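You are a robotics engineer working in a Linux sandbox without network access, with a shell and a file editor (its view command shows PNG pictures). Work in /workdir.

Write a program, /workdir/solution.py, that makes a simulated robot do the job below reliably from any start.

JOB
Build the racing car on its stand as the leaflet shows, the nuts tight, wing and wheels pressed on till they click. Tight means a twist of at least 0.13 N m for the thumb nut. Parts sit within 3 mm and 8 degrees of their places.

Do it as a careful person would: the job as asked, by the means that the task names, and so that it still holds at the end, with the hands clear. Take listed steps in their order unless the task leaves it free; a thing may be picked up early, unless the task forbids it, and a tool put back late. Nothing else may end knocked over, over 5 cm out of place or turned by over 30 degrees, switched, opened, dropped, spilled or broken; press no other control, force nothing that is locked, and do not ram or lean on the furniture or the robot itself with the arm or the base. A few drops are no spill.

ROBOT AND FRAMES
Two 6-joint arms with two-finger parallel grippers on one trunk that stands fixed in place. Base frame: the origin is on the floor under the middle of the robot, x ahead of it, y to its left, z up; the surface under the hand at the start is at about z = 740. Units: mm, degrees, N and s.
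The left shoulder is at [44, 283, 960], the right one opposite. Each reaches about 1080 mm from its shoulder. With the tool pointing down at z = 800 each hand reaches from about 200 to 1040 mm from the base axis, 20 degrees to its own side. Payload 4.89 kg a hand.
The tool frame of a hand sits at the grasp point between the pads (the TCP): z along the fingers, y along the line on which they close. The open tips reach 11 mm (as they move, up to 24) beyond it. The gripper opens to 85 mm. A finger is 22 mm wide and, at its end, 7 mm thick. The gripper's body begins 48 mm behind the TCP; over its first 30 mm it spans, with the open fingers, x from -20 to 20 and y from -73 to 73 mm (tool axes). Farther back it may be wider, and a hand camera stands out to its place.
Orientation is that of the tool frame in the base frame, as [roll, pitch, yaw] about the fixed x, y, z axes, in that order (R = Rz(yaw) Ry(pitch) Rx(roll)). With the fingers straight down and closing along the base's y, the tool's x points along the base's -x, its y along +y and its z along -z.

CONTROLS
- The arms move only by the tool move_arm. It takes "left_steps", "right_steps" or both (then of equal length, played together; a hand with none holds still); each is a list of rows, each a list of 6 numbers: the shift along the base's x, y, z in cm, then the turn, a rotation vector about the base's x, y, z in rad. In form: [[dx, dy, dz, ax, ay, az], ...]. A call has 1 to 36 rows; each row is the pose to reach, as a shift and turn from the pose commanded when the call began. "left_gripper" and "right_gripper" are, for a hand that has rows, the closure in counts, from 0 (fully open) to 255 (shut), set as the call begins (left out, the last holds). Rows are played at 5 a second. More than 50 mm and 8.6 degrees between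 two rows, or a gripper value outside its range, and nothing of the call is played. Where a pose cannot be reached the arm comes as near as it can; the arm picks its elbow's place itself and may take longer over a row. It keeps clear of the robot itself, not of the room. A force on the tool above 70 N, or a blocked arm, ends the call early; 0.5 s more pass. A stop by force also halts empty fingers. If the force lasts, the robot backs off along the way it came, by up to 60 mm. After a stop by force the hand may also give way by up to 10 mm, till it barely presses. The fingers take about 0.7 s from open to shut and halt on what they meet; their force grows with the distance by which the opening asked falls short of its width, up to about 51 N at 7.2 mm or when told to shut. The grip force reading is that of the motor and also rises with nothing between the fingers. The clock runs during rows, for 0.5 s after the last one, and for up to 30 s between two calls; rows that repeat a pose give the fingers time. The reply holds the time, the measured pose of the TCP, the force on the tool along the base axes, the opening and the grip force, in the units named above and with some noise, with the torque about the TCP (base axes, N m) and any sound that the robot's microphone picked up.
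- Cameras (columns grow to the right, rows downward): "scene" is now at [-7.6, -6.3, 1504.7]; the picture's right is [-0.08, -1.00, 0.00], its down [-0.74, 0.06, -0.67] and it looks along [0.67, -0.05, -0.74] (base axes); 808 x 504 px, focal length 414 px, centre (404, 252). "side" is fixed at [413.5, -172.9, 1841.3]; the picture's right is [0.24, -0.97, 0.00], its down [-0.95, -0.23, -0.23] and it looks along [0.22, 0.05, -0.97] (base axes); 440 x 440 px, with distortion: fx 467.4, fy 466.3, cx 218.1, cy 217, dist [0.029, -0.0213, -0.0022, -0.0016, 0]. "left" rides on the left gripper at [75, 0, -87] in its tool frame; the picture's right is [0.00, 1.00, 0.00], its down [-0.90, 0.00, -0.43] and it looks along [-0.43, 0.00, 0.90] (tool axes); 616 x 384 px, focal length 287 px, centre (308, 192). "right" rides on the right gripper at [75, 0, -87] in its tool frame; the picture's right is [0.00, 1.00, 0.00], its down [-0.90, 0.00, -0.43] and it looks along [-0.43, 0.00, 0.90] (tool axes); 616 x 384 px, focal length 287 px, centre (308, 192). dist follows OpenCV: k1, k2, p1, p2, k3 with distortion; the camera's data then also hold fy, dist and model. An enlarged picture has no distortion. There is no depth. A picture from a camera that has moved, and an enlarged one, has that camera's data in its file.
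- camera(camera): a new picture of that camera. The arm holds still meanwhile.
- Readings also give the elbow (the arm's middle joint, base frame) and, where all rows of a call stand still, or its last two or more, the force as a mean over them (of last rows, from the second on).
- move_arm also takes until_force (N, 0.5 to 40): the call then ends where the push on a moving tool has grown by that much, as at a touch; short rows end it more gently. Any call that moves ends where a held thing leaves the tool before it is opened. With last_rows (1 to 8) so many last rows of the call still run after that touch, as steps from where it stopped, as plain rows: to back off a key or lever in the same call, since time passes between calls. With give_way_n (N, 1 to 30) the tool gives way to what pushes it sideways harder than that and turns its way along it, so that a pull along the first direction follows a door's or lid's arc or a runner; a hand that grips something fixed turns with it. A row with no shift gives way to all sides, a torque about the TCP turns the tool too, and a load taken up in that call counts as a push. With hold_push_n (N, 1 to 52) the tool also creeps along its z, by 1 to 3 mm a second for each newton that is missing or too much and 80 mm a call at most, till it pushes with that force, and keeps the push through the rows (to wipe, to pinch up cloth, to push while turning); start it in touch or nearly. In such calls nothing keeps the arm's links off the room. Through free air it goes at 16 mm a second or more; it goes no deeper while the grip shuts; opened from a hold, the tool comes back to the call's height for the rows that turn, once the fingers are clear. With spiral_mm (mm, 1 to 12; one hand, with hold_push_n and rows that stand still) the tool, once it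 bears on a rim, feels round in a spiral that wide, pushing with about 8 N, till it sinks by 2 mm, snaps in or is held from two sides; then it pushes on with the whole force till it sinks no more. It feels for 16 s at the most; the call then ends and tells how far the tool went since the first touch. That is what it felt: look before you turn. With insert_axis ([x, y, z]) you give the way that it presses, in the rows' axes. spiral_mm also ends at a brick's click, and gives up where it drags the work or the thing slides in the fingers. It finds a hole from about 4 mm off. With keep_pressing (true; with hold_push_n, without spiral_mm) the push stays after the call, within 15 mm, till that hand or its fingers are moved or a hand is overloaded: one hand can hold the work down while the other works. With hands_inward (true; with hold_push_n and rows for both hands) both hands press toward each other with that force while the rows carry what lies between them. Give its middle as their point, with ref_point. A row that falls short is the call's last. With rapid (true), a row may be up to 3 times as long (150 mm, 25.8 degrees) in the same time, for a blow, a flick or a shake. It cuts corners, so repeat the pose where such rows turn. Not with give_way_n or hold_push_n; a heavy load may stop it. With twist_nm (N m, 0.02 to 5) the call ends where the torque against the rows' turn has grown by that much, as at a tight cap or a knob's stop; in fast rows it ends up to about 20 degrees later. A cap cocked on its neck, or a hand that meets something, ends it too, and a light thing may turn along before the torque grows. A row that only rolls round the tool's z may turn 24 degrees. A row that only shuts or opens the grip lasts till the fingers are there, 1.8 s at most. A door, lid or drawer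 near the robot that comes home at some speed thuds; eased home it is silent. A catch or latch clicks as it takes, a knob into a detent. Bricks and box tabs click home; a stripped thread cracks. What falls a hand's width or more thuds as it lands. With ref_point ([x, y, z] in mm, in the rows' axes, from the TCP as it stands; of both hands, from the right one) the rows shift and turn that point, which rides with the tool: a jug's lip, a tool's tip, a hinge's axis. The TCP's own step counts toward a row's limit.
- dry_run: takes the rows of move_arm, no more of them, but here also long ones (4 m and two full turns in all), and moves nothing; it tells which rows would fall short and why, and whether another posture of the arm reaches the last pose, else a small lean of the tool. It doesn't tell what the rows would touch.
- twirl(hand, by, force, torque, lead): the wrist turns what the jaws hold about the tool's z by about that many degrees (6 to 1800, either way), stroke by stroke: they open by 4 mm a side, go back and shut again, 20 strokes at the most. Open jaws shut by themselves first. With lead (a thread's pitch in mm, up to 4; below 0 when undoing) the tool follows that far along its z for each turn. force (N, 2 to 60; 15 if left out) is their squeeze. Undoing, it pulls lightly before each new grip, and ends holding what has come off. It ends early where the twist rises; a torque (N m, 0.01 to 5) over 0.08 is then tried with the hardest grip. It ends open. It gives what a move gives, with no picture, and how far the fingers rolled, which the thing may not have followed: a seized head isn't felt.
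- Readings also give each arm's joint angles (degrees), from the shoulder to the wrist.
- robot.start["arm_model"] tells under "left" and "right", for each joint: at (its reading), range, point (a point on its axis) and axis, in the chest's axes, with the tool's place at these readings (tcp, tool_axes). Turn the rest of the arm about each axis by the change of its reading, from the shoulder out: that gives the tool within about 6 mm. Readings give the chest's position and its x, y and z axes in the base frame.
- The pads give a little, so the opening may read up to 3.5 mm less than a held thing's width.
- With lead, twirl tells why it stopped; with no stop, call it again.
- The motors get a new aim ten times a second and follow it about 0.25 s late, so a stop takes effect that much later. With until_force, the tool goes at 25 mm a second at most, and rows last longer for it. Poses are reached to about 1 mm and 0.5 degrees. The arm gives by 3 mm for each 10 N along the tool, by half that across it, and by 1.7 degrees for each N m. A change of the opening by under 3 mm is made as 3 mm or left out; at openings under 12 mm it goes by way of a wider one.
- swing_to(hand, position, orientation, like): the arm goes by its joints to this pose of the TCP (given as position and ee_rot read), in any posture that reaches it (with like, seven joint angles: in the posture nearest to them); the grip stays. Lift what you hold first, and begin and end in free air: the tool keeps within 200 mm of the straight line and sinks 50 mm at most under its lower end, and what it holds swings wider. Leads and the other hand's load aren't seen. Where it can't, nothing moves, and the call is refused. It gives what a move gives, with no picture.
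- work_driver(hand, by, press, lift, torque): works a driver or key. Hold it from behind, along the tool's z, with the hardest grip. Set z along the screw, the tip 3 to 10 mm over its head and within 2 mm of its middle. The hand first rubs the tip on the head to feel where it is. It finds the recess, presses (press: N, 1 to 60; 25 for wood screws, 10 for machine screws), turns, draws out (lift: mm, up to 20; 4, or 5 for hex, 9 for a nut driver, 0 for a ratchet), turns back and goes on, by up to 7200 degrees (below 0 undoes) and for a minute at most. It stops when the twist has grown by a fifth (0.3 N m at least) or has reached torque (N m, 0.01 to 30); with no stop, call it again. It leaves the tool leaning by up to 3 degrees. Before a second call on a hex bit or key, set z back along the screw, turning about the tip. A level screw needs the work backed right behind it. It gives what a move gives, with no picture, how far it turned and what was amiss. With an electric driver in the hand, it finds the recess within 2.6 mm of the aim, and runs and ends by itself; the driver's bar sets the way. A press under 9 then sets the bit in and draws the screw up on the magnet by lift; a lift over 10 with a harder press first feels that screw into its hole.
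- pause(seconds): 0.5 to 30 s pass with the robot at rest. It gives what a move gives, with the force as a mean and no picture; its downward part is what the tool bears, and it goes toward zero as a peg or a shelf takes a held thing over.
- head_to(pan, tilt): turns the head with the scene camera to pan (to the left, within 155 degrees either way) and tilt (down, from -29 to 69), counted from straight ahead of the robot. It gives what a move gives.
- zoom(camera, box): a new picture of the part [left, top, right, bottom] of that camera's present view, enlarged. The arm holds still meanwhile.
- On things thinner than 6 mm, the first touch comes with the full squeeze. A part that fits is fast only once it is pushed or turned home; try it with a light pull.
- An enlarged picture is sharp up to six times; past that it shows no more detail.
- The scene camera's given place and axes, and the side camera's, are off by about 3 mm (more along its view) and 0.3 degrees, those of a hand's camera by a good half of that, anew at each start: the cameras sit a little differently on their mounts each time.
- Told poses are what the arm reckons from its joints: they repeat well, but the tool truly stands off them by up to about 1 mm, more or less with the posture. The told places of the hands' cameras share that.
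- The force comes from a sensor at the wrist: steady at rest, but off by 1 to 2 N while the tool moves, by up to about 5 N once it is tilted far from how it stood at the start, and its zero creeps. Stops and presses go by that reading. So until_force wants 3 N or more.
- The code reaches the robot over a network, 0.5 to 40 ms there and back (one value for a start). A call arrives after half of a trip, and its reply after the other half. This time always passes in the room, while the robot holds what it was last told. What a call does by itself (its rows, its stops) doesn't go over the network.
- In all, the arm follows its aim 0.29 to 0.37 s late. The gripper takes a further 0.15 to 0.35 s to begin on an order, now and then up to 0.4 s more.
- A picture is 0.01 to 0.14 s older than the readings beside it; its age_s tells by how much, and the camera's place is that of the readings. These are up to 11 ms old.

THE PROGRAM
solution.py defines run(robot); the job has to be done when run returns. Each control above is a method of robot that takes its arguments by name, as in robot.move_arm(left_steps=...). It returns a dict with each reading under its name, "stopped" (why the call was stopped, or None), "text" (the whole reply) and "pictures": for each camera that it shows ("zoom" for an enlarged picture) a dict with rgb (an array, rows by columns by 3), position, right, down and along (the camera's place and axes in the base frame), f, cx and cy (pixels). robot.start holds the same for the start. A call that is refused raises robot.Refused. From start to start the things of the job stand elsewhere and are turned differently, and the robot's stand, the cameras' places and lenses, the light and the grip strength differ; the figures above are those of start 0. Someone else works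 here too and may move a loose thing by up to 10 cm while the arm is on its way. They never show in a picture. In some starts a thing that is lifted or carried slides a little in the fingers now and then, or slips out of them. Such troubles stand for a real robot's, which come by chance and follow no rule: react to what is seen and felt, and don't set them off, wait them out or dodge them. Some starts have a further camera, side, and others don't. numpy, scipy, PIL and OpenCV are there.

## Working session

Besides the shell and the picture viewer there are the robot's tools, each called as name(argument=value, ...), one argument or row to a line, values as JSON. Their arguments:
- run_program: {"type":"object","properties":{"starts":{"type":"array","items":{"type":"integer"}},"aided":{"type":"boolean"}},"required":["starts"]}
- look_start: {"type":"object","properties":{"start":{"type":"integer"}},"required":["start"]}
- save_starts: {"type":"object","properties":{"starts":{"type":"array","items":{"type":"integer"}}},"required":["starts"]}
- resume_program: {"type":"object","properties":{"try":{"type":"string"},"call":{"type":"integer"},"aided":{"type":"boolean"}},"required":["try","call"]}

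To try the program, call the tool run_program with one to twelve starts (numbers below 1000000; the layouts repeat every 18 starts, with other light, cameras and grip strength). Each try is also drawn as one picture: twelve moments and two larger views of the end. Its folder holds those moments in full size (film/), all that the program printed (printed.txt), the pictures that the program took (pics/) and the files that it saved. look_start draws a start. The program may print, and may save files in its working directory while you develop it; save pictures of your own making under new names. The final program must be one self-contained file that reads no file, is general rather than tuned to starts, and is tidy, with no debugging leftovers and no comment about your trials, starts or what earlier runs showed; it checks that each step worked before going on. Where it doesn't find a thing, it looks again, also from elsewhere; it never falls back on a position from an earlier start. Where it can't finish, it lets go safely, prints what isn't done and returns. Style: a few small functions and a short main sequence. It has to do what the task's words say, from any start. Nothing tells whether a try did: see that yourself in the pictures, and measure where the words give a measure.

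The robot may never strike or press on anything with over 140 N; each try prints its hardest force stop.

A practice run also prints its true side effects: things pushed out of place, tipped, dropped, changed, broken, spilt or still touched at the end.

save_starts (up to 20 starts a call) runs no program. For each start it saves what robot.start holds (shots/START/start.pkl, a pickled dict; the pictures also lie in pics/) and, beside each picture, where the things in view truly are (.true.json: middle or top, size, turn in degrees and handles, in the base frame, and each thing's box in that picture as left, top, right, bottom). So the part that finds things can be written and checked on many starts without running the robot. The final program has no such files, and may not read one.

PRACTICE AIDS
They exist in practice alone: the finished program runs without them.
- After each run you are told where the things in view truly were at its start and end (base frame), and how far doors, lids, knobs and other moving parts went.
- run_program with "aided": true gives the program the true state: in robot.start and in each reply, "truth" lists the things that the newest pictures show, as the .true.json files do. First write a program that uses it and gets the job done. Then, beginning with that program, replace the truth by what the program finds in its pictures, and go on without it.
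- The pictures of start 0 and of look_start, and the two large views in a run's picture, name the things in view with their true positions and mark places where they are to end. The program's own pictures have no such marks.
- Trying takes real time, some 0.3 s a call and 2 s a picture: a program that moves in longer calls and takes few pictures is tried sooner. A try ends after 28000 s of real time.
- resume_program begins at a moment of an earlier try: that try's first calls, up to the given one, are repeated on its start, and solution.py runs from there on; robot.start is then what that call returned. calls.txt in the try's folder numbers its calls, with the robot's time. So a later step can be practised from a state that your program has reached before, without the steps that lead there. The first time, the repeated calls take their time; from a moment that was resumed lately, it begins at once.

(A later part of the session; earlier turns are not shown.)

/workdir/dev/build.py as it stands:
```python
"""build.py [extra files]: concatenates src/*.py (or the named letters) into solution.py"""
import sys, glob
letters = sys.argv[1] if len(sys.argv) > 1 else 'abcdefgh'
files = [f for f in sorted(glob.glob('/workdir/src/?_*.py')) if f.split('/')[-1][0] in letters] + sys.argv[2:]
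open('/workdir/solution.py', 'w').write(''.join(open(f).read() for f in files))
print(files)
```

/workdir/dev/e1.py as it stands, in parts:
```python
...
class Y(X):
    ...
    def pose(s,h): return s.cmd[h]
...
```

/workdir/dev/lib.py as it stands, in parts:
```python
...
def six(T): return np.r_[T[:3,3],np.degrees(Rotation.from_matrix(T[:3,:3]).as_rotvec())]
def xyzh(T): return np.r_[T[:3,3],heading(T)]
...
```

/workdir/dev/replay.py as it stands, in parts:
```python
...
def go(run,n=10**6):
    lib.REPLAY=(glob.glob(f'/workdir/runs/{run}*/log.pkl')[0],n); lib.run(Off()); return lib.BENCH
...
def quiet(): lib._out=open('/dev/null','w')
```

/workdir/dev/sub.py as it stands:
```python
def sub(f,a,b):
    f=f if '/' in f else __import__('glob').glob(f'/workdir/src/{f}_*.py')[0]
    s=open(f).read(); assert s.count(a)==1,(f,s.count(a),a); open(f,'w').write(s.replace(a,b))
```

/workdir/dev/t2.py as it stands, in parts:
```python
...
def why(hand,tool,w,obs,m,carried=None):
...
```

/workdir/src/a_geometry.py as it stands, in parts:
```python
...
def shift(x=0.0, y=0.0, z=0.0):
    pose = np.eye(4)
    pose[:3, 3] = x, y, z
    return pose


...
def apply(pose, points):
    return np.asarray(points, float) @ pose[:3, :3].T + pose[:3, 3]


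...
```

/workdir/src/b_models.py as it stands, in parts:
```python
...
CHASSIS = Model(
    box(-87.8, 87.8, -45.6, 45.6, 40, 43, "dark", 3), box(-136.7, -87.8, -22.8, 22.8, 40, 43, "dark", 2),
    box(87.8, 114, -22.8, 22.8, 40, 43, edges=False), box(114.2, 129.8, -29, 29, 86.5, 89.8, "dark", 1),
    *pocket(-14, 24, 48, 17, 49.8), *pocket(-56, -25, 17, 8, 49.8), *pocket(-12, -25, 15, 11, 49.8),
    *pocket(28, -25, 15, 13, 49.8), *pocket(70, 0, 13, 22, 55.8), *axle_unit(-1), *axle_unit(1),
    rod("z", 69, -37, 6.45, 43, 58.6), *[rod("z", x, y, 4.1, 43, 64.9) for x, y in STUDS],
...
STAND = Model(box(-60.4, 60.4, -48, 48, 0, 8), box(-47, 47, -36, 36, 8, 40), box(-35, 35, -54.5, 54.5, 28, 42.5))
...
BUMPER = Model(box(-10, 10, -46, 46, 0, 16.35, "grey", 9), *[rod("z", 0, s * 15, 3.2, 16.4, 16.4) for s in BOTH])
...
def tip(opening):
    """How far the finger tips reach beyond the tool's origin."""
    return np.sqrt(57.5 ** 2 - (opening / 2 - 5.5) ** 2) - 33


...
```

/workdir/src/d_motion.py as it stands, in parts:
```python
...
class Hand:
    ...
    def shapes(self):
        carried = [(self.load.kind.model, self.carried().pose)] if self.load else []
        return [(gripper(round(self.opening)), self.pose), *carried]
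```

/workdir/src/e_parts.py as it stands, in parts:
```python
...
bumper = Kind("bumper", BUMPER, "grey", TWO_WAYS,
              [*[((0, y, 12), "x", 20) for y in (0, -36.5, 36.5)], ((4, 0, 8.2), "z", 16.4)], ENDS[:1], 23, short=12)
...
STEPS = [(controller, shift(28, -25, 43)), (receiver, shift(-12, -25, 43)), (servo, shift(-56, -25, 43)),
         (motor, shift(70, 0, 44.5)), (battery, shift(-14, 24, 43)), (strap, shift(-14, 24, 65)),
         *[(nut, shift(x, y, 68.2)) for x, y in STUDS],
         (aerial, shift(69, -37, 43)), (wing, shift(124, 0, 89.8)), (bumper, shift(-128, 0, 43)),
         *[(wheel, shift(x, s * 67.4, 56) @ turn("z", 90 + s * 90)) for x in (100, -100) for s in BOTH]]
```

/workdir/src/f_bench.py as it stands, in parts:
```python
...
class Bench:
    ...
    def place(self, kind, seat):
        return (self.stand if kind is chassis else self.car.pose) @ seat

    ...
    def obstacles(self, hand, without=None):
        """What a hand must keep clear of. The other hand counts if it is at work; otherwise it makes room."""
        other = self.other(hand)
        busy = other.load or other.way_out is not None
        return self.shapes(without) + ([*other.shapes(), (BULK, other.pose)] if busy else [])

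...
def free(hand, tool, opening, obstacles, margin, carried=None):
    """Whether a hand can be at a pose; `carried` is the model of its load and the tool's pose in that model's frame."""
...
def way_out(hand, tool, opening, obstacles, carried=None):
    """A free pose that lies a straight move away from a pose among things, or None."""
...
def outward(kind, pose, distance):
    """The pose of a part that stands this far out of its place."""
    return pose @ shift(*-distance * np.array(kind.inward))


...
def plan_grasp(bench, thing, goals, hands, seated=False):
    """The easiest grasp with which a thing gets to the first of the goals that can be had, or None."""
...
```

View /workdir/start0/pics/000_scene.png

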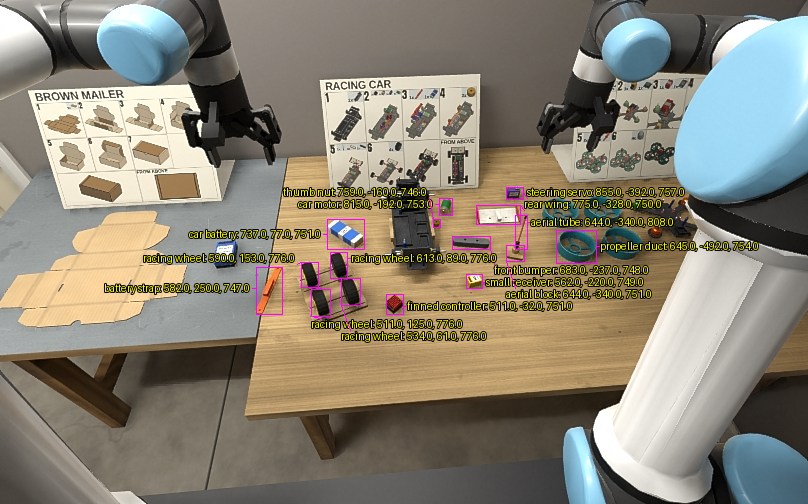

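```bash
cd /workdir && cat dev/t2.py dev/lib.py dev/sub.py dev/pic.py dev/calls.py; nproc; free -g; grep -v 'spot\|confirm.*True\|  car\|  hold\|last look.*True\|picked' runs/016_start9/log.txt | head -90
```

```text
from lib import *
import lib
def why(hand,tool,w,obs,m,carried=None):
    j=posture(hand.sign,tool)
    if j is None: return 'ik'
    mv=[('grip',gripper(round(w)),tool),('bulk',BULK,tool)]+([('load',carried[0],tool@inverse(carried[1]))] if carried else [])
    nm={id(v):k for k,v in vars(lib).items() if isinstance(v,Model)}; r=[]
    if j[0][:,2].min()<815: r.append('lowwrist')
    for n,M,P in mv:
        if n!='load' and apply(P,M.corners)[:,2].min()<741.5: r.append(n+'-table')
        for O,Q in obs:
            if collide(M,P,O,Q,m):
                pts=apply(inverse(Q)@P,M.points); d=O.distance(pts); p2=O.points; d2=M.distance(apply(inverse(P)@Q,p2))
                r.append((n,nm.get(id(O)),*(np.round([*pts[d.argmin()],d.min()],1).tolist() if d.min()<d2.min() else np.round([*p2[d2.argmin()],d2.min()],1).tolist())))
    for O,Q in obs:
        if O.reach>55 and O.distance(apply(inverse(Q),j[0])).min()<62: r.append(('arm',nm.get(id(O))))
    return r
"""loads src files (letters) into this namespace + helpers for logged pictures"""
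import glob as _g, os as _o, pickle, sys, time
for _f in sorted(_g.glob('/workdir/src/?_*.py')): exec(compile(open(_f).read(),_f,'exec'))
np.set_printoptions(suppress=True,linewidth=170,precision=2)
def log(s): return pickle.load(open(sorted(_g.glob(f'/workdir/runs/0[01][019]_start{s}/log.pkl'))[-1],'rb'))
def overlay(view,things,gamma=.7,scale=1):
    im=np.ascontiguousarray((np.clip(view.rgb/255.,0,1)**gamma*255).astype(np.uint8)[...,::-1])
    if scale!=1: im=cv2.resize(im,None,fx=scale,fy=scale,interpolation=cv2.INTER_CUBIC if scale>1 else cv2.INTER_AREA)
    for model,pose in things:
        for u,v in (view.pixels(view.local(pose,view.visible(model,pose,3000)[:,:3]))+.5)*scale-.5: cv2.circle(im,(int(u*16),int(v*16)),9,(0,255,0),-1,cv2.LINE_AA,4)
    return im
def sheet(ims,cols,path='/tmp/a.png'):
    ims=list(ims); h=max(i.shape[0] for i in ims); w=max(i.shape[1] for i in ims); ims=[np.pad(i,((0,h-i.shape[0]),(0,w-i.shape[1]),(0,0))) for i in ims]
    while len(ims)%cols: ims.append(ims[0]*0)
    cv2.imwrite(path,np.vstack([np.hstack(ims[k:k+cols]) for k in range(0,len(ims),cols)]))
def six(T): return np.r_[T[:3,3],np.degrees(Rotation.from_matrix(T[:3,:3]).as_rotvec())]
def xyzh(T): return np.r_[T[:3,3],heading(T)]
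PAL=dict(wood=(90,130,160),yellow=(0,255,255),orange=(0,128,255),red=(0,0,255),pink=(200,100,255),purple=(200,0,140),blue=(255,60,0),green=(0,200,0),white=(255,255,255),grey=(130,130,130),dark=(0,0,0))
def classes(view):
    im=np.zeros((*view.rgb.shape[:2],3),np.uint8); im[:]=(200,200,0)
    for k,c in PAL.items(): im[coloured(view.rgb,k)]=c
    return im
TR={'finned controller':(CONTROLLER,'red',180,90,0),'small receiver':(RECEIVER,'yellow',360,90,0),'steering servo':(SERVO,'purple',360,90,3),'car motor':(MOTOR,'green',180,90,0),'car battery':(BATTERY,'blue',180,90,0),'battery strap':(STRAP,'orange',180,90,0),'thumb nut':(NUT,'yellow',10,0,0),'aerial tube':(AERIAL,'pink',10,0,0),'rear wing':(WING,'white',360,90,-6),'front bumper':(BUMPER,'grey',180,90,0),'racing wheel':(WHEEL,'dark',360,180,0)}
def truths(L):
    T=[]
    for p in L:
        for t in p['truth'] or []:
            if t['name'] in TR and not any(n==t['name'] and np.linalg.norm(P[:2,3]-t['centre'][:2])<15 for n,P in T):
                _,_,_,dy,dx=TR[t['name']]; z={'racing wheel':776,'aerial tube':748}.get(t['name'],740)
                T.append((t['name'],shift(*t['centre'][:2],z)@turn('z',t['yaw']+dy)@shift(dx)))
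    return T
def sub(f,a,b):
    f=f if '/' in f else __import__('glob').glob(f'/workdir/src/{f}_*.py')[0]
    s=open(f).read(); assert s.count(a)==1,(f,s.count(a),a); open(f,'w').write(s.replace(a,b))
"""pic.py RUN COLS SCALE n1 n2 ...: the logged pictures of these calls"""
import sys,pickle,glob,cv2,numpy as np
L=pickle.load(open(glob.glob(f'/workdir/runs/{sys.argv[1]}*/log.pkl')[0],'rb')); ims=[]; s=float(sys.argv[3]); c=int(sys.argv[2])
for n in map(int,sys.argv[4:]):
    while not L[n][2]['pictures']: n-=1
    p=list(L[n][2]['pictures'].values())[0]; im=cv2.imdecode(np.frombuffer(p['rgb'],np.uint8),1)[...,::-1]
    im=cv2.resize(((im/255.)**.7*255).astype(np.uint8),(int(616*s),int(384*s)),interpolation=cv2.INTER_AREA); cv2.putText(im,str(n),(3,14),0,.5,(0,255,255),1); ims.append(im)
while len(ims)%c: ims.append(ims[0]*0)
cv2.imwrite('/tmp/a.png',np.vstack([np.hstack(ims[k:k+c]) for k in range(0,len(ims),c)]))
"""calls.py RUN a b: the logged calls"""
import sys,pickle,glob,numpy as np
np.set_printoptions(suppress=True,linewidth=200,precision=2)
L=pickle.load(open(glob.glob(f'/workdir/runs/{sys.argv[1]}*/log.pkl')[0],'rb'))
for n in range(int(sys.argv[2]),min(len(L),int(sys.argv[3])+1)):
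    name,a,r=L[n]
    if name in('camera','zoom'): continue
    sides=[s for s in('left','right') if s+'_steps' in a or a.get('hand')==s] or sys.argv[4:]
    print(n,name,r.get('t'),{k:(len(v),np.round(v[-1],2).tolist()) if 'steps' in k else v for k,v in a.items()},r['stopped'] or '')
    for s in sides: print('     ',s[0],r[s+'_position'],r[s+'_ee_rot'],'F',r.get(s+'_mean force',r[s+'_contact_force']),'T',r[s+'_wrist_torque'],'w',r[s+'_opening'],'j7',r[s+'_joint angles'][6])
2
               total        used        free      shared  buff/cache   available
Mem:               3           0           3           0           0           3
Swap:              0           0           0
[32 45s] car [717.8   9.8 740.5  -0.1] leaflet y -1.0 [array([ 0.2 ,  2.31,  2.86,  0.04,  0.07, -0.21]), array([ 0.99, -0.35,  1.26,  0.08,  0.03,  0.02])]
[85 133s] plan wing aside ('right', 15, 15, array([ 0.9, -0. ,  9.1]), array([518.,  70., 740., 135.])) 0.5s
[86 133s] plan motor aside ('left', 15, 15, array([-2.3,  0. , 12.8]), array([538.,  70., 740.,  90.])) 1.4s
[86 133s] plan controller seat ('right', 0, 0, array([0., 0., 7.]), array([746., -15., 784., 180.])) 0.4s
[102 161s]   feel True goal-pose [-0.58 -0.03 -5.51] F [ 0.3 -0.3 -0.7]
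[109 168s]   feel True goal-pose [-0.28 -0.27 -5.26] F [ 0.2 -0.3 -0.4]
[118 178s]   feel False goal-pose [ 0.24 -0.43 -0.41] F [0.4 0.2 0.5]
[123 183s] SEAT controller 0.75 [ 0.    0.7  -1.01  1.46 -0.86  0.1 ] true-est [-0.5  0.   0.6] yaw 90.0 tilt 0
[123 183s] plan receiver seat ('right', 0, 0, array([0., 0., 9.]), array([704., -16., 783.,  -0.])) 0.2s
[139 207s]   feel False goal-pose [ 0.14  0.11 -0.39] F [-0.1 -0.1  0.2]
[144 212s] SEAT receiver 0.77 [-1.44  0.05  1.55 -0.    1.33 -0.05] true-est [-0.5  0.8  0.9] yaw -90.0 tilt 0
[144 212s] plan servo seat ('right', 0, 0, array([ 0.,  0., 10.]), array([660., -16., 783.,  -0.])) 0.4s
[160 239s]   feel False goal-pose [ 0.02  0.5  -0.24] F [ 0.1 -0.2  0.1]
[165 243s] SEAT servo 0.73 [-0.94 -0.15  0.76  0.16  0.59  0.07] true-est [-0.4  0.6  0.1] yaw -90.0 tilt 0
[165 243s] plan motor seat ('right', 15, 15, array([ 0.9,  0. , 18.1]), array([786.,   8., 785.,  -1.])) 1.6s
[178 266s]   feel False goal-pose [ 0.31  0.36 -0.69] F [ 0.5  0.  -0.5]
[183 271s] SEAT motor 0.68 [-0.02 -0.11  0.5  -0.06  0.12 -0.65] true-est [-0.7  0.3  0.4] yaw -91.0 tilt 1
[183 271s] plan battery seat ('left', 0, 0, array([0., 0., 9.]), array([702.,  34., 783.,  -0.])) 0.5s
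[197 298s]   feel False goal-pose [-0.38  0.05 -0.04] F [-0.4  0.2 -0.2]
[202 302s] SEAT battery 0.80 [ 0.1  -0.17  0.    0.27  0.22  0.37] true-est [ 0.2  0.  -0.9] yaw -90.0 tilt 0
[202 302s] plan strap seat ('left', 0, 0, array([0. , 0. , 5.5]), array([702.,  34., 806.,  -0.])) 0.5s
[218 329s]   feel False goal-pose [ 0.04 -0.22  0.16] F [ 0.2 -0.1 -0.1]
[223 334s] SEAT strap 0.76 [-0.33  0.17 -0.34  0.96 -0.35  0.09] true-est [-0.8  0.2 -0.9] yaw -90.0 tilt 0
[223 334s] plan thumb nut seat ('right', 0, 0, array([0. , 0. , 3.5]), array([ 643.,   34.,  809., -150.])) 0.7s
[240 365s]   feel True goal-pose [ 0.26  0.7  -2.32] F [ 0.4 -0.2  0.7]
[241 417s]    ! twirl ['fingers rolled: 720.0']
[243 471s]    ! twirl ['fingers rolled: 720.0']
[245 533s]    ! twirl ['fingers rolled: 694.0', 'stopped: the twist at the wrist rose to the torque asked for']
[250 538s] SEAT thumb nut 0.31 [ 0.43  0.11  1.75 -0.35  0.46  0.4 ] true-est [-0.7  0.2 -0.1] yaw -83.0 tilt 0
[250 538s] plan thumb nut seat ('right', 0, 0, array([0. , 0. , 3.5]), array([ 762.,   34.,  809., -150.])) 0.5s
[266 562s]   feel True goal-pose [ 0.04 -0.2  -2.43] F [ 0.4 -0.6  0.6]
[267 615s]    ! twirl ['fingers rolled: 720.0']
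[269 669s]    ! twirl ['fingers rolled: 720.0']
[271 724s]    ! twirl ['fingers rolled: 720.0']
[273 737s]    ! twirl ['fingers rolled: 7.0', 'stopped: the twist at the wrist rose to the torque asked for']
[278 741s] SEAT thumb nut 0.56 [ 0.25  0.08  1.35  0.07  0.62 -0.19] true-est [-0.9  0.4 -0. ] yaw -59.0 tilt 0
[278 741s] plan aerial seat ('right', 0, 0, array([ 0.,  0., 95.]), array([785., -27., 783.,  15.])) 0.9s
[294 768s]   feel False goal-pose [-0.63 -0.49 -0.71] F [ 0.3 -0.6 -0.1]
[299 773s] SEAT aerial 0.75 [ 0.07  0.15  0.33 -0.58 -0.15  0.05] true-est [-0.2  1.8 -0.4] yaw -59.0 tilt 0
[299 773s] plan wing seat ('right', 15, 15, array([0.9, 0. , 9.1]), array([840.,  10., 830.,   0.])) 0.4s
[315 798s]   feel True goal-pose [-0.15 -0.79 -7.81] F [ 0.5 -0.3  0.3]
[324 809s]   feel False goal-pose [-0.02 -0.51 -0.21] F [0.4 0.3 0.9]
[328 818s]   feel False goal-pose [-0.43  0.12 -0.31] F [ 0.2  1.  -0.5]
[329 819s]   sq r [834.3   9.4 864.3] F[0.38 0.21 1.35] l [619.1  10.8 833.7] F[-0.02  0.03  0.04]
[330 820s]   sq r [834.3   9.4 864.2] F[0.63 0.21 3.01] l [618.9  11.  832.5] F[ 0.15  0.05 -0.25]
[331 821s]   sq r [834.2   9.4 864.1] F[1.21 0.35 3.72] l [619.2  10.2 831.7] F[0.06 0.56 1.76]
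[332 823s]   sq r [834.8   9.5 864. ] F[-0.29  0.07  5.34] l [619.1  10.3 831.7] F[-0.19  0.31  4.22]
[333 824s]   sq r [834.6   9.5 864. ] F[0.71 0.16 6.87] l [619.1  10.3 831.6] F[-0.61  0.48  6.22]
[334 825s]   sq r [835.1   9.9 864. ] F[-0.78 -0.2   8.41] l [619.1  10.3 831.6] F[-1.39  0.83 10.18]
[335 827s]   sq r [835.2   9.9 863.9] F[-2.16 -0.89 11.59] l [619.1  10.3 831.6] F[-2.3   3.45 12.65]
[336 828s]   sq r [835.1  10.1 863.9] F[-0.01 -0.38 14.6 ] l [619.1  10.3 831.5] F[ 0.82  1.   14.17]
[337 829s]   sq r [835.1  10.  863.9] F[-2.63  0.5  17.61] l [619.   10.4 831.5] F[ 0.59  1.09 18.02]
[338 830s]   sq r [835.1  10.  863.8] F[-2.99  0.27 19.48] l [619.   10.3 831.5] F[-0.96  3.93 22.19]
[339 832s]   sq r [835.    9.9 863.7] F[-0.35  0.68 22.39] l [619.   10.4 831.4] F[-0.71  1.76 24.26]
[340 833s]   sq r [835.   10.  863.7] F[-4.27 -2.31 25.84] l [619.   10.4 831.4] F[-0.61  1.78 26.19]
[341 834s]   sq r [834.9  10.  863.5] F[-1.44 -0.11 28.57] l [619.   10.5 831.4] F[-1.5   2.   30.34]
[342 836s]   sq r [834.7   9.9 863.3] F[-2.51 -0.47 31.42] l [619.   10.5 831.3] F[-1.72  2.18 32.5 ]
[343 837s]    ! move_arm ['heard: snap']
[343 837s]   sq r [834.5   9.5 862.5] F[-3.98 -1.46 33.13] l [619.   10.5 831.3] F[-2.52  2.57 36.5 ]
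[344 838s]   sq r [834.5   9.5 862.5] F[-3.57 -1.12 34.42] l [618.9  10.6 831.3] F[-0.23  2.4  38.3 ]
[345 840s]   sq r [834.5   9.4 862.5] F[-0.47  0.04 31.1 ] l [618.9  10.6 831.3] F[ 1.83 -0.74 32.34]
[346 841s]   sq r [834.5   9.4 862.5] F[ 0.19  0.73 24.94] l [619.   10.6 831.4] F[ 1.68 -4.15 22.57]
[347 842s]   sq r [834.3   9.1 862.5] F[ 3.97  1.87 15.13] l [619.   11.2 831.5] F[ 2.42 -3.6  12.9 ]
[348 844s]   sq r [834.2   9.  862.5] F[4.12 0.38 7.51] l [618.8  11.5 831.6] F[ 1.01 -2.    6.76]
[355 852s] SEAT wing 0.44 [ 0.25  0.06 -0.62 -0.09 -0.44 -0.06] true-est [-1.   0.8 -0.2] yaw -90.0 tilt 0
[355 852s] plan bumper seat None 1.6s
[358 862s] plan bumper aside ('right', 0, 0, array([0., 0., 3.]), array([518.,  10., 740.,   0.])) 0.2s
[370 885s]   feel True goal-pose [-0.24 -0.18 -1.44] F [ 0.8 -0.4  0.5]
[372 888s] plan bumper seat None 1.6s
[374 894s] plan bumper aside ('left', 0, 0, array([0., 0., 3.]), array([558., -90., 740., -90.])) 0.2s
[386 917s]   feel True goal-pose [-0.14  0.35 -1.67] F [-0.3  0.5  0.6]
[388 921s] plan bumper seat None 1.4s
[390 927s] plan bumper aside ('right', 0, 0, array([0., 0., 3.]), array([518.,  10., 740.,   0.])) 0.2s
[402 950s]   feel True goal-pose [-0.21  0.31 -1.75] F [ 1.2 -0.2  0.9]
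[404 953s] plan bumper seat None 1.4s
[406 959s] plan bumper aside ('left', 0, 0, array([0., 0., 3.]), array([558., -90., 740., -90.])) 0.2s
[418 982s]   feel True goal-pose [ 0.27  0.37 -1.82] F [0.2 0.4 0.2]
[420 986s] RECOVER the bumper cannot be got at ['fit', 'fetch']
[420 986s] plan bumper seat None 1.4s
[422 992s] plan bumper aside ('right', 0, 0, array([0., 0., 3.]), array([518.,  10., 740.,   0.])) 0.2s
[434 1014s]   feel True goal-pose [ 0.03 -0.29 -1.59] F [ 0.1 -0.7  0.9]
[436 1018s] plan bumper seat None 1.4s
[438 1024s] plan bumper aside ('left', 0, 0, array([0., 0., 3.]), array([558., -90., 740., -90.])) 0.2s
[450 1047s]   feel True goal-pose [ 0.05  0.34 -1.58] F [-0.2  0.8 -0.1]
[452 1050s] plan bumper seat None 1.4s
[454 1057s] plan bumper aside ('right', 0, 0, array([0., 0., 3.]), array([518.,  10., 740.,   0.])) 0.2s
[466 1079s]   feel True goal-pose [ 0.13  0.03 -1.79] F [0.8 0.2 1. ]
[468 1083s] plan bumper seat None 1.4s
[470 1088s] plan bumper aside ('left', 0, 0, array([0., 0., 3.]), array([558., -90., 740., -90.])) 0.2s
[482 1111s]   feel True goal-pose [-0.01 -0.35 -1.42] F [ 0.3  0.5 -0.8]
```

```bash
cd /workdir/dev && export OMP_NUM_THREADS=1 && python3 - <<'E'
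from sub import sub
sub('e','ENDS[:1], 23, short=12)','ENDS[:1], 23,\n              short=13.5)')
E
cat > t4.py <<'E'
from replay import *
import lib
from t2 import why
quiet(); b=go('016_start9',355)
th=[t for t in b.loose if t.kind is bumper][0]
g=plan_grasp(b,th,[b.place(bumper,shift(-128,0,43))],list(b.hands),True)
print(g and (g.hand.side,apply(g.hold,(0,0,tip(g.width))),six(g.goal@g.hold),six(g.tool)))
for k,seat in STEPS[-4:]:
    hs=[h for h in b.hands if h.sign*seat[1,3]>0]
    for t in b.loose:
        if t.kind is wheel:
            g=plan_grasp(b,t,[b.place(k,seat)],hs,True)
            print(seat[:3,3],xyzh(t.pose),g and (g.hand.side,apply(g.hold,(0,0,tip(g.width))),(g.goal@g.hold)[:3,[0,2,3]].T,(g.tool)[:3,2]))
E
time python3 t4.py
```

```text
 File "wrap.py", line 26, in call
    r = getattr(s.r, name)(**a); s.log.append((name, a, s._pack(r if name in ('camera', 'zoom') else dict(r, pictures={}))))
        ~~~~~~~^^^^^^^^^^^
  File "/workdir/dev/replay.py", line 7, in __getattr__
    def __getattr__(s,n): raise SystemExit('end of the record')
                          ^^^^^^^^^^^^^^^^^^^^^^^^^^^^^^^^^^^^^
SystemExit: end of the record

None
[100.  -67.4  56. ] [670.31 193.66 776.    -1.04] ('right', array([-0., -7., -9.]), array([[ -0.  ,  -1.  ,  -0.  ],
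       [ -0.  ,   0.  ,  -1.  ],
       [814.83, -65.19, 807.4 ]]), array([-0., -0., -1.]))
[100.  -67.4  56. ] [586.07 194.6  776.    -0.92] ('right', array([-0., -7., -9.]), array([[ -0.  ,  -1.  ,  -0.  ],
       [ -0.  ,   0.  ,  -1.  ],
       [814.83, -65.19, 807.4 ]]), array([-0., -0., -1.]))
[100.  -67.4  56. ] [586.7  262.08 776.   177.93] ('right', array([-0., -7., -9.]), array([[  0.  ,   1.  ,   0.  ],
       [ -0.  ,   0.  ,  -1.  ],
       [814.83, -65.19, 807.4 ]]), array([-0., -0., -1.]))
[100.  -67.4  56. ] [670.71 261.63 776.   178.09] None
[100.   67.4  56. ] [670.31 193.66 776.    -1.04] ('left', array([-0., -7., -9.]), array([[  0.  ,   1.  ,   0.  ],
       [ -0.  ,   0.  ,  -1.  ],
       [815.05,  83.61, 807.42]]), array([-0., -0., -1.]))
[100.   67.4  56. ] [586.07 194.6  776.    -0.92] ('left', array([-0., -7., -9.]), array([[  0.  ,   1.  ,   0.  ],
       [ -0.  ,   0.  ,  -1.  ],
       [815.05,  83.61, 807.42]]), array([-0., -0., -1.]))
[100.   67.4  56. ] [586.7  262.08 776.   177.93] ('left', array([-0., -7., -9.]), array([[  0.  ,   1.  ,   0.  ],
       [ -0.  ,   0.  ,  -1.  ],
       [815.05,  83.61, 807.42]]), array([-0., -0., -1.]))
[100.   67.4  56. ] [670.71 261.63 776.   178.09] ('left', array([-0., -7., -9.]), array([[  0.  ,   1.  ,   0.  ],
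       [ -0.  ,   0.  ,  -1.  ],
       [815.05,  83.61, 807.42]]), array([-0., -0., -1.]))
[-100.   -67.4   56. ] [670.31 193.66 776.    -1.04] ('right', array([ 0.,  0., -9.]), array([[ -0.  ,  -1.  ,  -0.  ],
       [ -0.  ,   0.  ,  -1.  ],
       [614.84, -57.9 , 807.52]]), array([-0., -0., -1.]))
[-100.   -67.4   56. ] [586.07 194.6  776.    -0.92] ('right', array([ 0.,  0., -9.]), array([[ -0.  ,  -1.  ,  -0.  ],
       [ -0.  ,   0.  ,  -1.  ],
       [614.84, -57.9 , 807.52]]), array([-0., -0., -1.]))
[-100.   -67.4   56. ] [586.7  262.08 776.   177.93] ('right', array([-0., -0.,  9.]), array([[  0.  ,   1.  ,   0.  ],
       [ -0.  ,   0.  ,  -1.  ],
       [614.84, -57.9 , 807.52]]), array([-0., -0., -1.]))
[-100.   -67.4   56. ] [670.71 261.63 776.   178.09] ('right', array([-0.  , -2.33, -8.69]), array([[  0.  ,   0.97,  -0.26],
       [ -0.  ,  -0.26,  -0.97],
       [614.85, -55.04, 807.15]]), array([ 0.01,  0.26, -0.97]))
[-100.    67.4   56. ] [670.31 193.66 776.    -1.04] ('left', array([-0., -0.,  9.]), array([[ -0.  ,  -1.  ,  -0.  ],
       [ -0.  ,   0.  ,  -1.  ],
       [615.04,  76.9 , 807.54]]), array([-0., -0., -1.]))
[-100.    67.4   56. ] [586.07 194.6  776.    -0.92] ('left', array([-0., -0.,  9.]), array([[ -0.  ,  -1.  ,  -0.  ],
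       [ -0.  ,   0.  ,  -1.  ],
       [615.04,  76.9 , 807.54]]), array([-0., -0., -1.]))
[-100.    67.4   56. ] [586.7  262.08 776.   177.93] ('left', array([ 0.,  0., -9.]), array([[  0.  ,   1.  ,   0.  ],
       [ -0.  ,   0.  ,  -1.  ],
       [615.04,  76.9 , 807.54]]), array([-0., -0., -1.]))
[-100.    67.4   56. ] [670.71 261.63 776.   178.09] ('left', array([ 0.,  0., -9.]), array([[  0.  ,   1.  ,   0.  ],
       [ -0.  ,   0.  ,  -1.  ],
       [615.04,  76.9 , 807.54]]), array([-0., -0., -1.]))
real	0m56.354s
user	0m55.661s
sys	0m0.370s
```

```bash
cd /workdir/dev && export OMP_NUM_THREADS=1 && cat > t4.py <<'E'
from replay import *
import lib
from t2 import why
quiet(); b=go('016_start9',355)
pickle.dump((b.car.pose,b.stand,[(t.kind.name,t.pose) for t in b.loose],[(k.name,s) for k,s in b.fitted]),open('/tmp/st.pkl','wb'))
th=[t for t in b.loose if t.kind is bumper][0]
print(xyzh(th.pose))
for h in b.hands:
  for tw in bumper.twins:
    for hold,w,c in bumper.holds:
        G=b.car.pose@shift(-128,0,43)@tw
        T=outward(bumper,G,13.5)@hold
        if T[2,2]<-.96 and abs(hold[1,3])>35 and w==20 and tw[0,0]>0 and hold[1,3]*h.sign>0 and not why(h,T,w+5,b.shapes(),1.5):
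            hov=outward(bumper,G,35)@hold
            print(h.side,c,apply(hold,(0,0,tip(w))),T[:3,0],T[:3,2],way_out(h,T,w+5,b.obstacles(h,th)) is not None,why(h,shift(z=10)@hov,w,b.shapes(),1.5,(BUMPER,hold)),why(h,th.pose@hold,w+8,b.obstacles(h,th),2),why(h,th.pose@hold,w,[],0))
E
time python3 t4.py 2>&1 | tail -30
```

```text
 File "wrap.py", line 26, in call
    r = getattr(s.r, name)(**a); s.log.append((name, a, s._pack(r if name in ('camera', 'zoom') else dict(r, pictures={}))))
        ~~~~~~~^^^^^^^^^^^
  File "/workdir/dev/replay.py", line 7, in __getattr__
    def __getattr__(s,n): raise SystemExit('end of the record')
                          ^^^^^^^^^^^^^^^^^^^^^^^^^^^^^^^^^^^^^
SystemExit: end of the record

[ 577.97 -286.37  740.     68.09]
real	0m49.852s
user	0m49.078s
sys	0m0.442s
```

```bash
cd /workdir/dev && export OMP_NUM_THREADS=1 && cat > t5.py <<'E'
from lib import *
from t2 import why
class H: pass
car=shift(717,10,740)
shapes=[(CHASSIS,car),(STAND,car)]+[(k.model,car@s) for k,s in STEPS[:10]]
for sign in (1,-1):
  h=H(); h.sign=sign
  for tw in bumper.twins[:1]:
    for hold,w,c in bumper.holds:
        G=car@shift(-128,0,43)@tw
        T=outward(bumper,G,13.5)@hold
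        if T[2,2]<-.96 and abs(hold[1,3])>35 and w==20 and hold[1,3]*h.sign>0 and T[1,0]*sign>0:
            print(sign,c,apply(hold,(0,0,tip(w))),T[:3,0],T[:3,2],why(h,T,w+5,shapes,1.5))
E
time python3 t5.py 2>&1 | tail -50
```

```text
1 2 [ 0.  36.5  3. ] [0. 1. 0.] [ 0.  0. -1.] [('grip', 'CHASSIS', -111.8, 30.8, 63.5, -3.7)]
1 8 [ 0.  36.5  6. ] [0. 1. 0.] [ 0.  0. -1.] [('grip', 'CHASSIS', -111.8, 30.8, 87.4, -3.7)]
1 13.0 [ 0.  36.5  8.5] [0. 1. 0.] [ 0.  0. -1.] [('grip', 'CHASSIS', -111.8, 30.8, 87.4, -3.7)]
1 16 [ 0.  43.5  3. ] [0. 1. 0.] [ 0.  0. -1.] [('grip', 'CHASSIS', -106.9, 48.5, 66.6, -0.8)]
1 22 [ 0.  43.5  6. ] [0. 1. 0.] [ 0.  0. -1.] [('grip', 'CHASSIS', -108.0, 52.0, 62.8, 1.1)]
1 27.0 [ 0.  43.5  8.5] [0. 1. 0.] [ 0.  0. -1.] [('grip', 'CHASSIS', -108.0, 52.0, 65.3, 1.1)]
1 2 [-0.   34.17  3.31] [ 0.    0.97 -0.26] [-0.   -0.26 -0.97] [('grip', 'CHASSIS', -111.8, 30.8, 67.0, -3.7)]
1 8 [-0.   34.95  6.2 ] [ 0.    0.97 -0.26] [-0.   -0.26 -0.97] [('grip', 'CHASSIS', -111.8, 30.8, 74.0, -3.7)]
1 13.0 [-0.   35.59  8.62] [ 0.    0.97 -0.26] [-0.   -0.26 -0.97] [('grip', 'CHASSIS', -111.8, 30.8, 74.0, -3.7)]
1 18 [-0.   36.24 11.03] [ 0.    0.97 -0.26] [-0.   -0.26 -0.97] [('grip', 'CHASSIS', -111.8, 30.8, 74.0, -3.7)]
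1 27.0 [-0.   28.83 10.43] [ 0.    0.97 -0.26] [-0.   -0.26 -0.97] [('grip', 'CHASSIS', -111.8, 30.8, 87.4, -3.7)]
1 16 [ 0.   40.93  1.49] [ 0.    0.97 -0.26] [-0.   -0.26 -0.97] [('grip', 'CHASSIS', -102.0, 49.8, 62.1, -3.3)]
1 22 [ 0.   41.71  4.39] [ 0.    0.97 -0.26] [-0.   -0.26 -0.97] [('grip', 'CHASSIS', -102.0, 50.6, 65.0, -1.6)]
1 27.0 [ 0.   42.36  6.81] [ 0.    0.97 -0.26] [-0.   -0.26 -0.97] [('grip', 'CHASSIS', -102.0, 51.2, 67.4, 0.8)]
1 16 [ 0.   45.59  5.12] [0.   0.97 0.26] [ 0.    0.26 -0.97] [('grip', 'CHASSIS', -111.8, 30.8, 87.4, -3.4)]
1 22 [ 0.   44.81  8.02] [0.   0.97 0.26] [ 0.    0.26 -0.97] [('grip', 'CHASSIS', -111.8, 30.8, 87.4, -3.4)]
1 27.0 [ 0.   44.17 10.43] [0.   0.97 0.26] [ 0.    0.26 -0.97] [('grip', 'CHASSIS', -111.8, 30.8, 87.4, -3.4)]
-1 1 [  0.  -36.5   3. ] [-0. -1. -0.] [ 0.  0. -1.] [('grip', 'CHASSIS', -111.8, -29.7, 63.5, -3.7)]
-1 7 [  0.  -36.5   6. ] [-0. -1. -0.] [ 0.  0. -1.] [('grip', 'CHASSIS', -111.8, -29.7, 87.4, -3.7)]
-1 12.0 [  0.  -36.5   8.5] [-0. -1. -0.] [ 0.  0. -1.] [('grip', 'CHASSIS', -111.8, -29.7, 87.4, -3.7)]
-1 15 [ -0.  -43.5   3. ] [-0. -1. -0.] [ 0.  0. -1.] [('grip', 'CHASSIS', -105.7, -46.7, 66.6, -0.8)]
-1 21 [ -0.  -43.5   6. ] [-0. -1. -0.] [ 0.  0. -1.] [('grip', 'CHASSIS', -108.0, -49.7, 62.8, 1.1)]
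-1 26.0 [ -0.  -43.5   8.5] [-0. -1. -0.] [ 0.  0. -1.] [('grip', 'CHASSIS', -108.0, -49.7, 65.3, 1.1)]
-1 15 [ -0.   -45.59   5.12] [-0.   -0.97  0.26] [-0.   -0.26 -0.97] [('grip', 'CHASSIS', -111.8, -29.7, 87.4, -2.4)]
-1 21 [ -0.   -44.81   8.02] [-0.   -0.97  0.26] [-0.   -0.26 -0.97] [('grip', 'CHASSIS', -111.8, -29.7, 87.4, -2.4)]
-1 26.0 [ -0.   -44.17  10.43] [-0.   -0.97  0.26] [-0.   -0.26 -0.97] [('grip', 'CHASSIS', -111.8, -29.7, 87.4, -2.4)]
-1 1 [  0.   -34.17   3.31] [-0.   -0.97 -0.26] [ 0.    0.26 -0.97] [('grip', 'CHASSIS', -111.8, -30.8, 67.0, -3.7)]
-1 7 [  0.   -34.95   6.2 ] [-0.   -0.97 -0.26] [ 0.    0.26 -0.97] [('grip', 'CHASSIS', -111.8, -30.8, 74.0, -3.7)]
-1 12.0 [  0.   -35.59   8.62] [-0.   -0.97 -0.26] [ 0.    0.26 -0.97] [('grip', 'CHASSIS', -111.8, -30.8, 74.0, -3.7)]
-1 17 [  0.   -36.24  11.03] [-0.   -0.97 -0.26] [ 0.    0.26 -0.97] [('grip', 'CHASSIS', -111.8, -30.8, 74.0, -3.7)]
-1 26.0 [  0.   -28.83  10.43] [-0.   -0.97 -0.26] [ 0.    0.26 -0.97] [('grip', 'CHASSIS', -111.8, -29.7, 87.4, -3.7)]
-1 15 [ -0.   -40.93   1.49] [-0.   -0.97 -0.26] [ 0.    0.26 -0.97] [('grip', 'CHASSIS', -103.1, -49.8, 62.1, -3.3)]
-1 21 [ -0.   -41.71   4.39] [-0.   -0.97 -0.26] [ 0.    0.26 -0.97] [('grip', 'CHASSIS', -103.1, -50.6, 65.0, -1.6)]
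-1 26.0 [ -0.   -42.36   6.81] [-0.   -0.97 -0.26] [ 0.    0.26 -0.97] [('grip', 'CHASSIS', -106.9, -51.6, 66.6, 0.7)]
real	0m1.076s
user	0m0.973s
sys	0m0.074s
```

```bash
cd /workdir/dev && export OMP_NUM_THREADS=1 && python3 - <<'E'
from sub import sub
sub('f','''        if (free(hand, end, width + 5, obstacles, 1.5) and way_out(hand, end, width + 5, obstacles) is not None''','''        if (free(hand, end, width + 4, obstacles, 1.5) and way_out(hand, end, width + 4, obstacles) is not None''')
sub('h','max(hand.opening, hand.width + 5)','max(hand.opening, hand.width + 4)')
E
cat > t4.py <<'E'
from replay import *
import lib
from t2 import why
quiet(); b=go('016_start9',355)
th=[t for t in b.loose if t.kind is bumper][0]
g=plan_grasp(b,th,[b.place(bumper,shift(-128,0,43))],list(b.hands),True)
print(g and (g.hand.side,apply(g.hold,(0,0,tip(g.width))),six(g.goal@g.hold),six(g.tool)))
E
time python3 t4.py 2>&1 | tail -4; cd ..; sed -i "s|^REPLAY = .*|REPLAY = ('/workdir/runs/016_start9/log.pkl', 355)|" dev/wrap.py; python3 dev/build.py abcdefgh dev/wrap.py; sed -n 350,360p runs/016_start9/calls.txt | cut -c1-150
```

```text
                          ^^^^^^^^^^^^^^^^^^^^^^^^^^^^^^^^^^^^^
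SystemExit: end of the record

('right', array([ -0. , -43.5,   6. ]), array([ 586.88,  -33.96,  813.82,  127.17, -127.36,   -0.05]), array([ 537.61, -270.14,  770.32,   34.2 ,  176.72,    0.  ]))
['/workdir/src/a_geometry.py', '/workdir/src/b_models.py', '/workdir/src/c_vision.py', '/workdir/src/d_motion.py', '/workdir/src/e_parts.py', '/workdir/src/f_bench.py', '/workdir/src/g_finding.py', '/workdir/src/h_steps.py', 'dev/wrap.py']
350 846.2 s move_arm
351 849.1 s move_arm
352 850.6 s move_arm
353 851.6 s pause
354 851.7 s camera
355 851.7 s zoom
356 857.4 s move_arm
357 862.1 s move_arm
358 862.3 s camera
359 865.7 s move_arm
360 866.7 s pause
real	0m48.536s
user	0m47.641s
sys	0m0.402s
```

resume_program(
  try="016_start9",
  call=355,
  aided=true,
)

```text
start 9: the program ran to its end; ended at 1184 s after 179 calls; force stops 0; side effects: none; picture: runs/017_start9/film.png
truly, at the start (base frame, mm): car battery middle [634.0, 350.0, 751.0], turned -84.0 degrees; finned controller middle [666.0, -203.0, 751.0], turned 9.0 degrees; small receiver middle [722.0, -176.0, 749.0], turned -61.0 degrees; steering servo middle [559.0, -96.0, 757.0], turned 177.0 degrees; car motor middle [570.0, -3.0, 753.0], turned -84.0 degrees; battery strap middle [775.0, 267.0, 747.0], turned -154.0 degrees; front bumper middle [577.0, -286.0, 748.0], turned -22.0 degrees; aerial tube middle [699.0, -279.0, 808.0], turned -77.0 degrees; racing wheel middle [586.0, 262.0, 776.0], turned -1.0 degrees; racing wheel middle [586.0, 194.0, 776.0], turned 180.0 degrees; racing wheel middle [670.0, 261.0, 776.0], turned -1.0 degrees; racing wheel middle [670.0, 193.0, 776.0], turned 180.0 degrees; thumb nut middle [649.0, -76.0, 746.0], turned -154.0 degrees; thumb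 nut middle [845.0, -260.0, 746.0], turned -74.0 degrees; rear wing middle [767.0, -83.0, 750.0], turned -24.0 degrees; wheel board middle [627.0, 228.0, 746.0], turned -91.0 degrees
truly, at the end (base frame, mm): car battery middle [861.0, -16.0, 765.0], turned 179.0 degrees; finned controller middle [814.0, -56.0, 780.0], turned -1.0 degrees; small receiver middle [813.0, -16.0, 775.0], turned 179.0 degrees; steering servo middle [815.0, 31.0, 778.0], turned 179.0 degrees; car motor middle [838.0, -99.0, 779.0], turned 179.0 degrees; battery strap middle [865.0, -14.0, 782.0], turned 179.0 degrees; front bumper middle [837.0, 98.0, 759.0], turned 1.0 degrees; aerial tube middle [816.0, -92.0, 832.0], turned -142.0 degrees; racing wheel middle [517.0, 11.0, 768.0], turned 0.0 degrees; racing wheel middle [798.0, -85.0, 752.0], turned 59.0 degrees; racing wheel middle [696.0, 302.0, 752.0], turned 124.0 degrees; racing wheel middle [819.0, 190.0, 764.0], turned -129.0 degrees; thumb nut middle [866.0, 45.0, 781.0], turned -173.0 degrees; thumb nut middle [866.0, -73.0, 790.0], turned -149.0 degrees; rear wing middle [848.0, -155.0, 827.0], turned 179.0 degrees; brown mailer right front ear middle [548.0, 649.0, 741.0], turned to -0.0 degrees (shut 90.0, open 0.0)
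truly, parts that move: brown mailer right front ear turns from 90 (shut) to 0 (open) degrees: -0 at the start, -0 to -0 on the way, -0 at the end
The wheel is no longer where it was.
The left arm met something.
The wheel is no longer where it was.
The wheel was pressed on with 57 N, but no click was heard.
The wheel is no longer where it was.
The wheel is no longer where it was.
The left arm met something.
The wheel is no longer where it was.
The left arm met something.
Stopped because the left arm met something. Not fitted: wheel, wheel, wheel.
```

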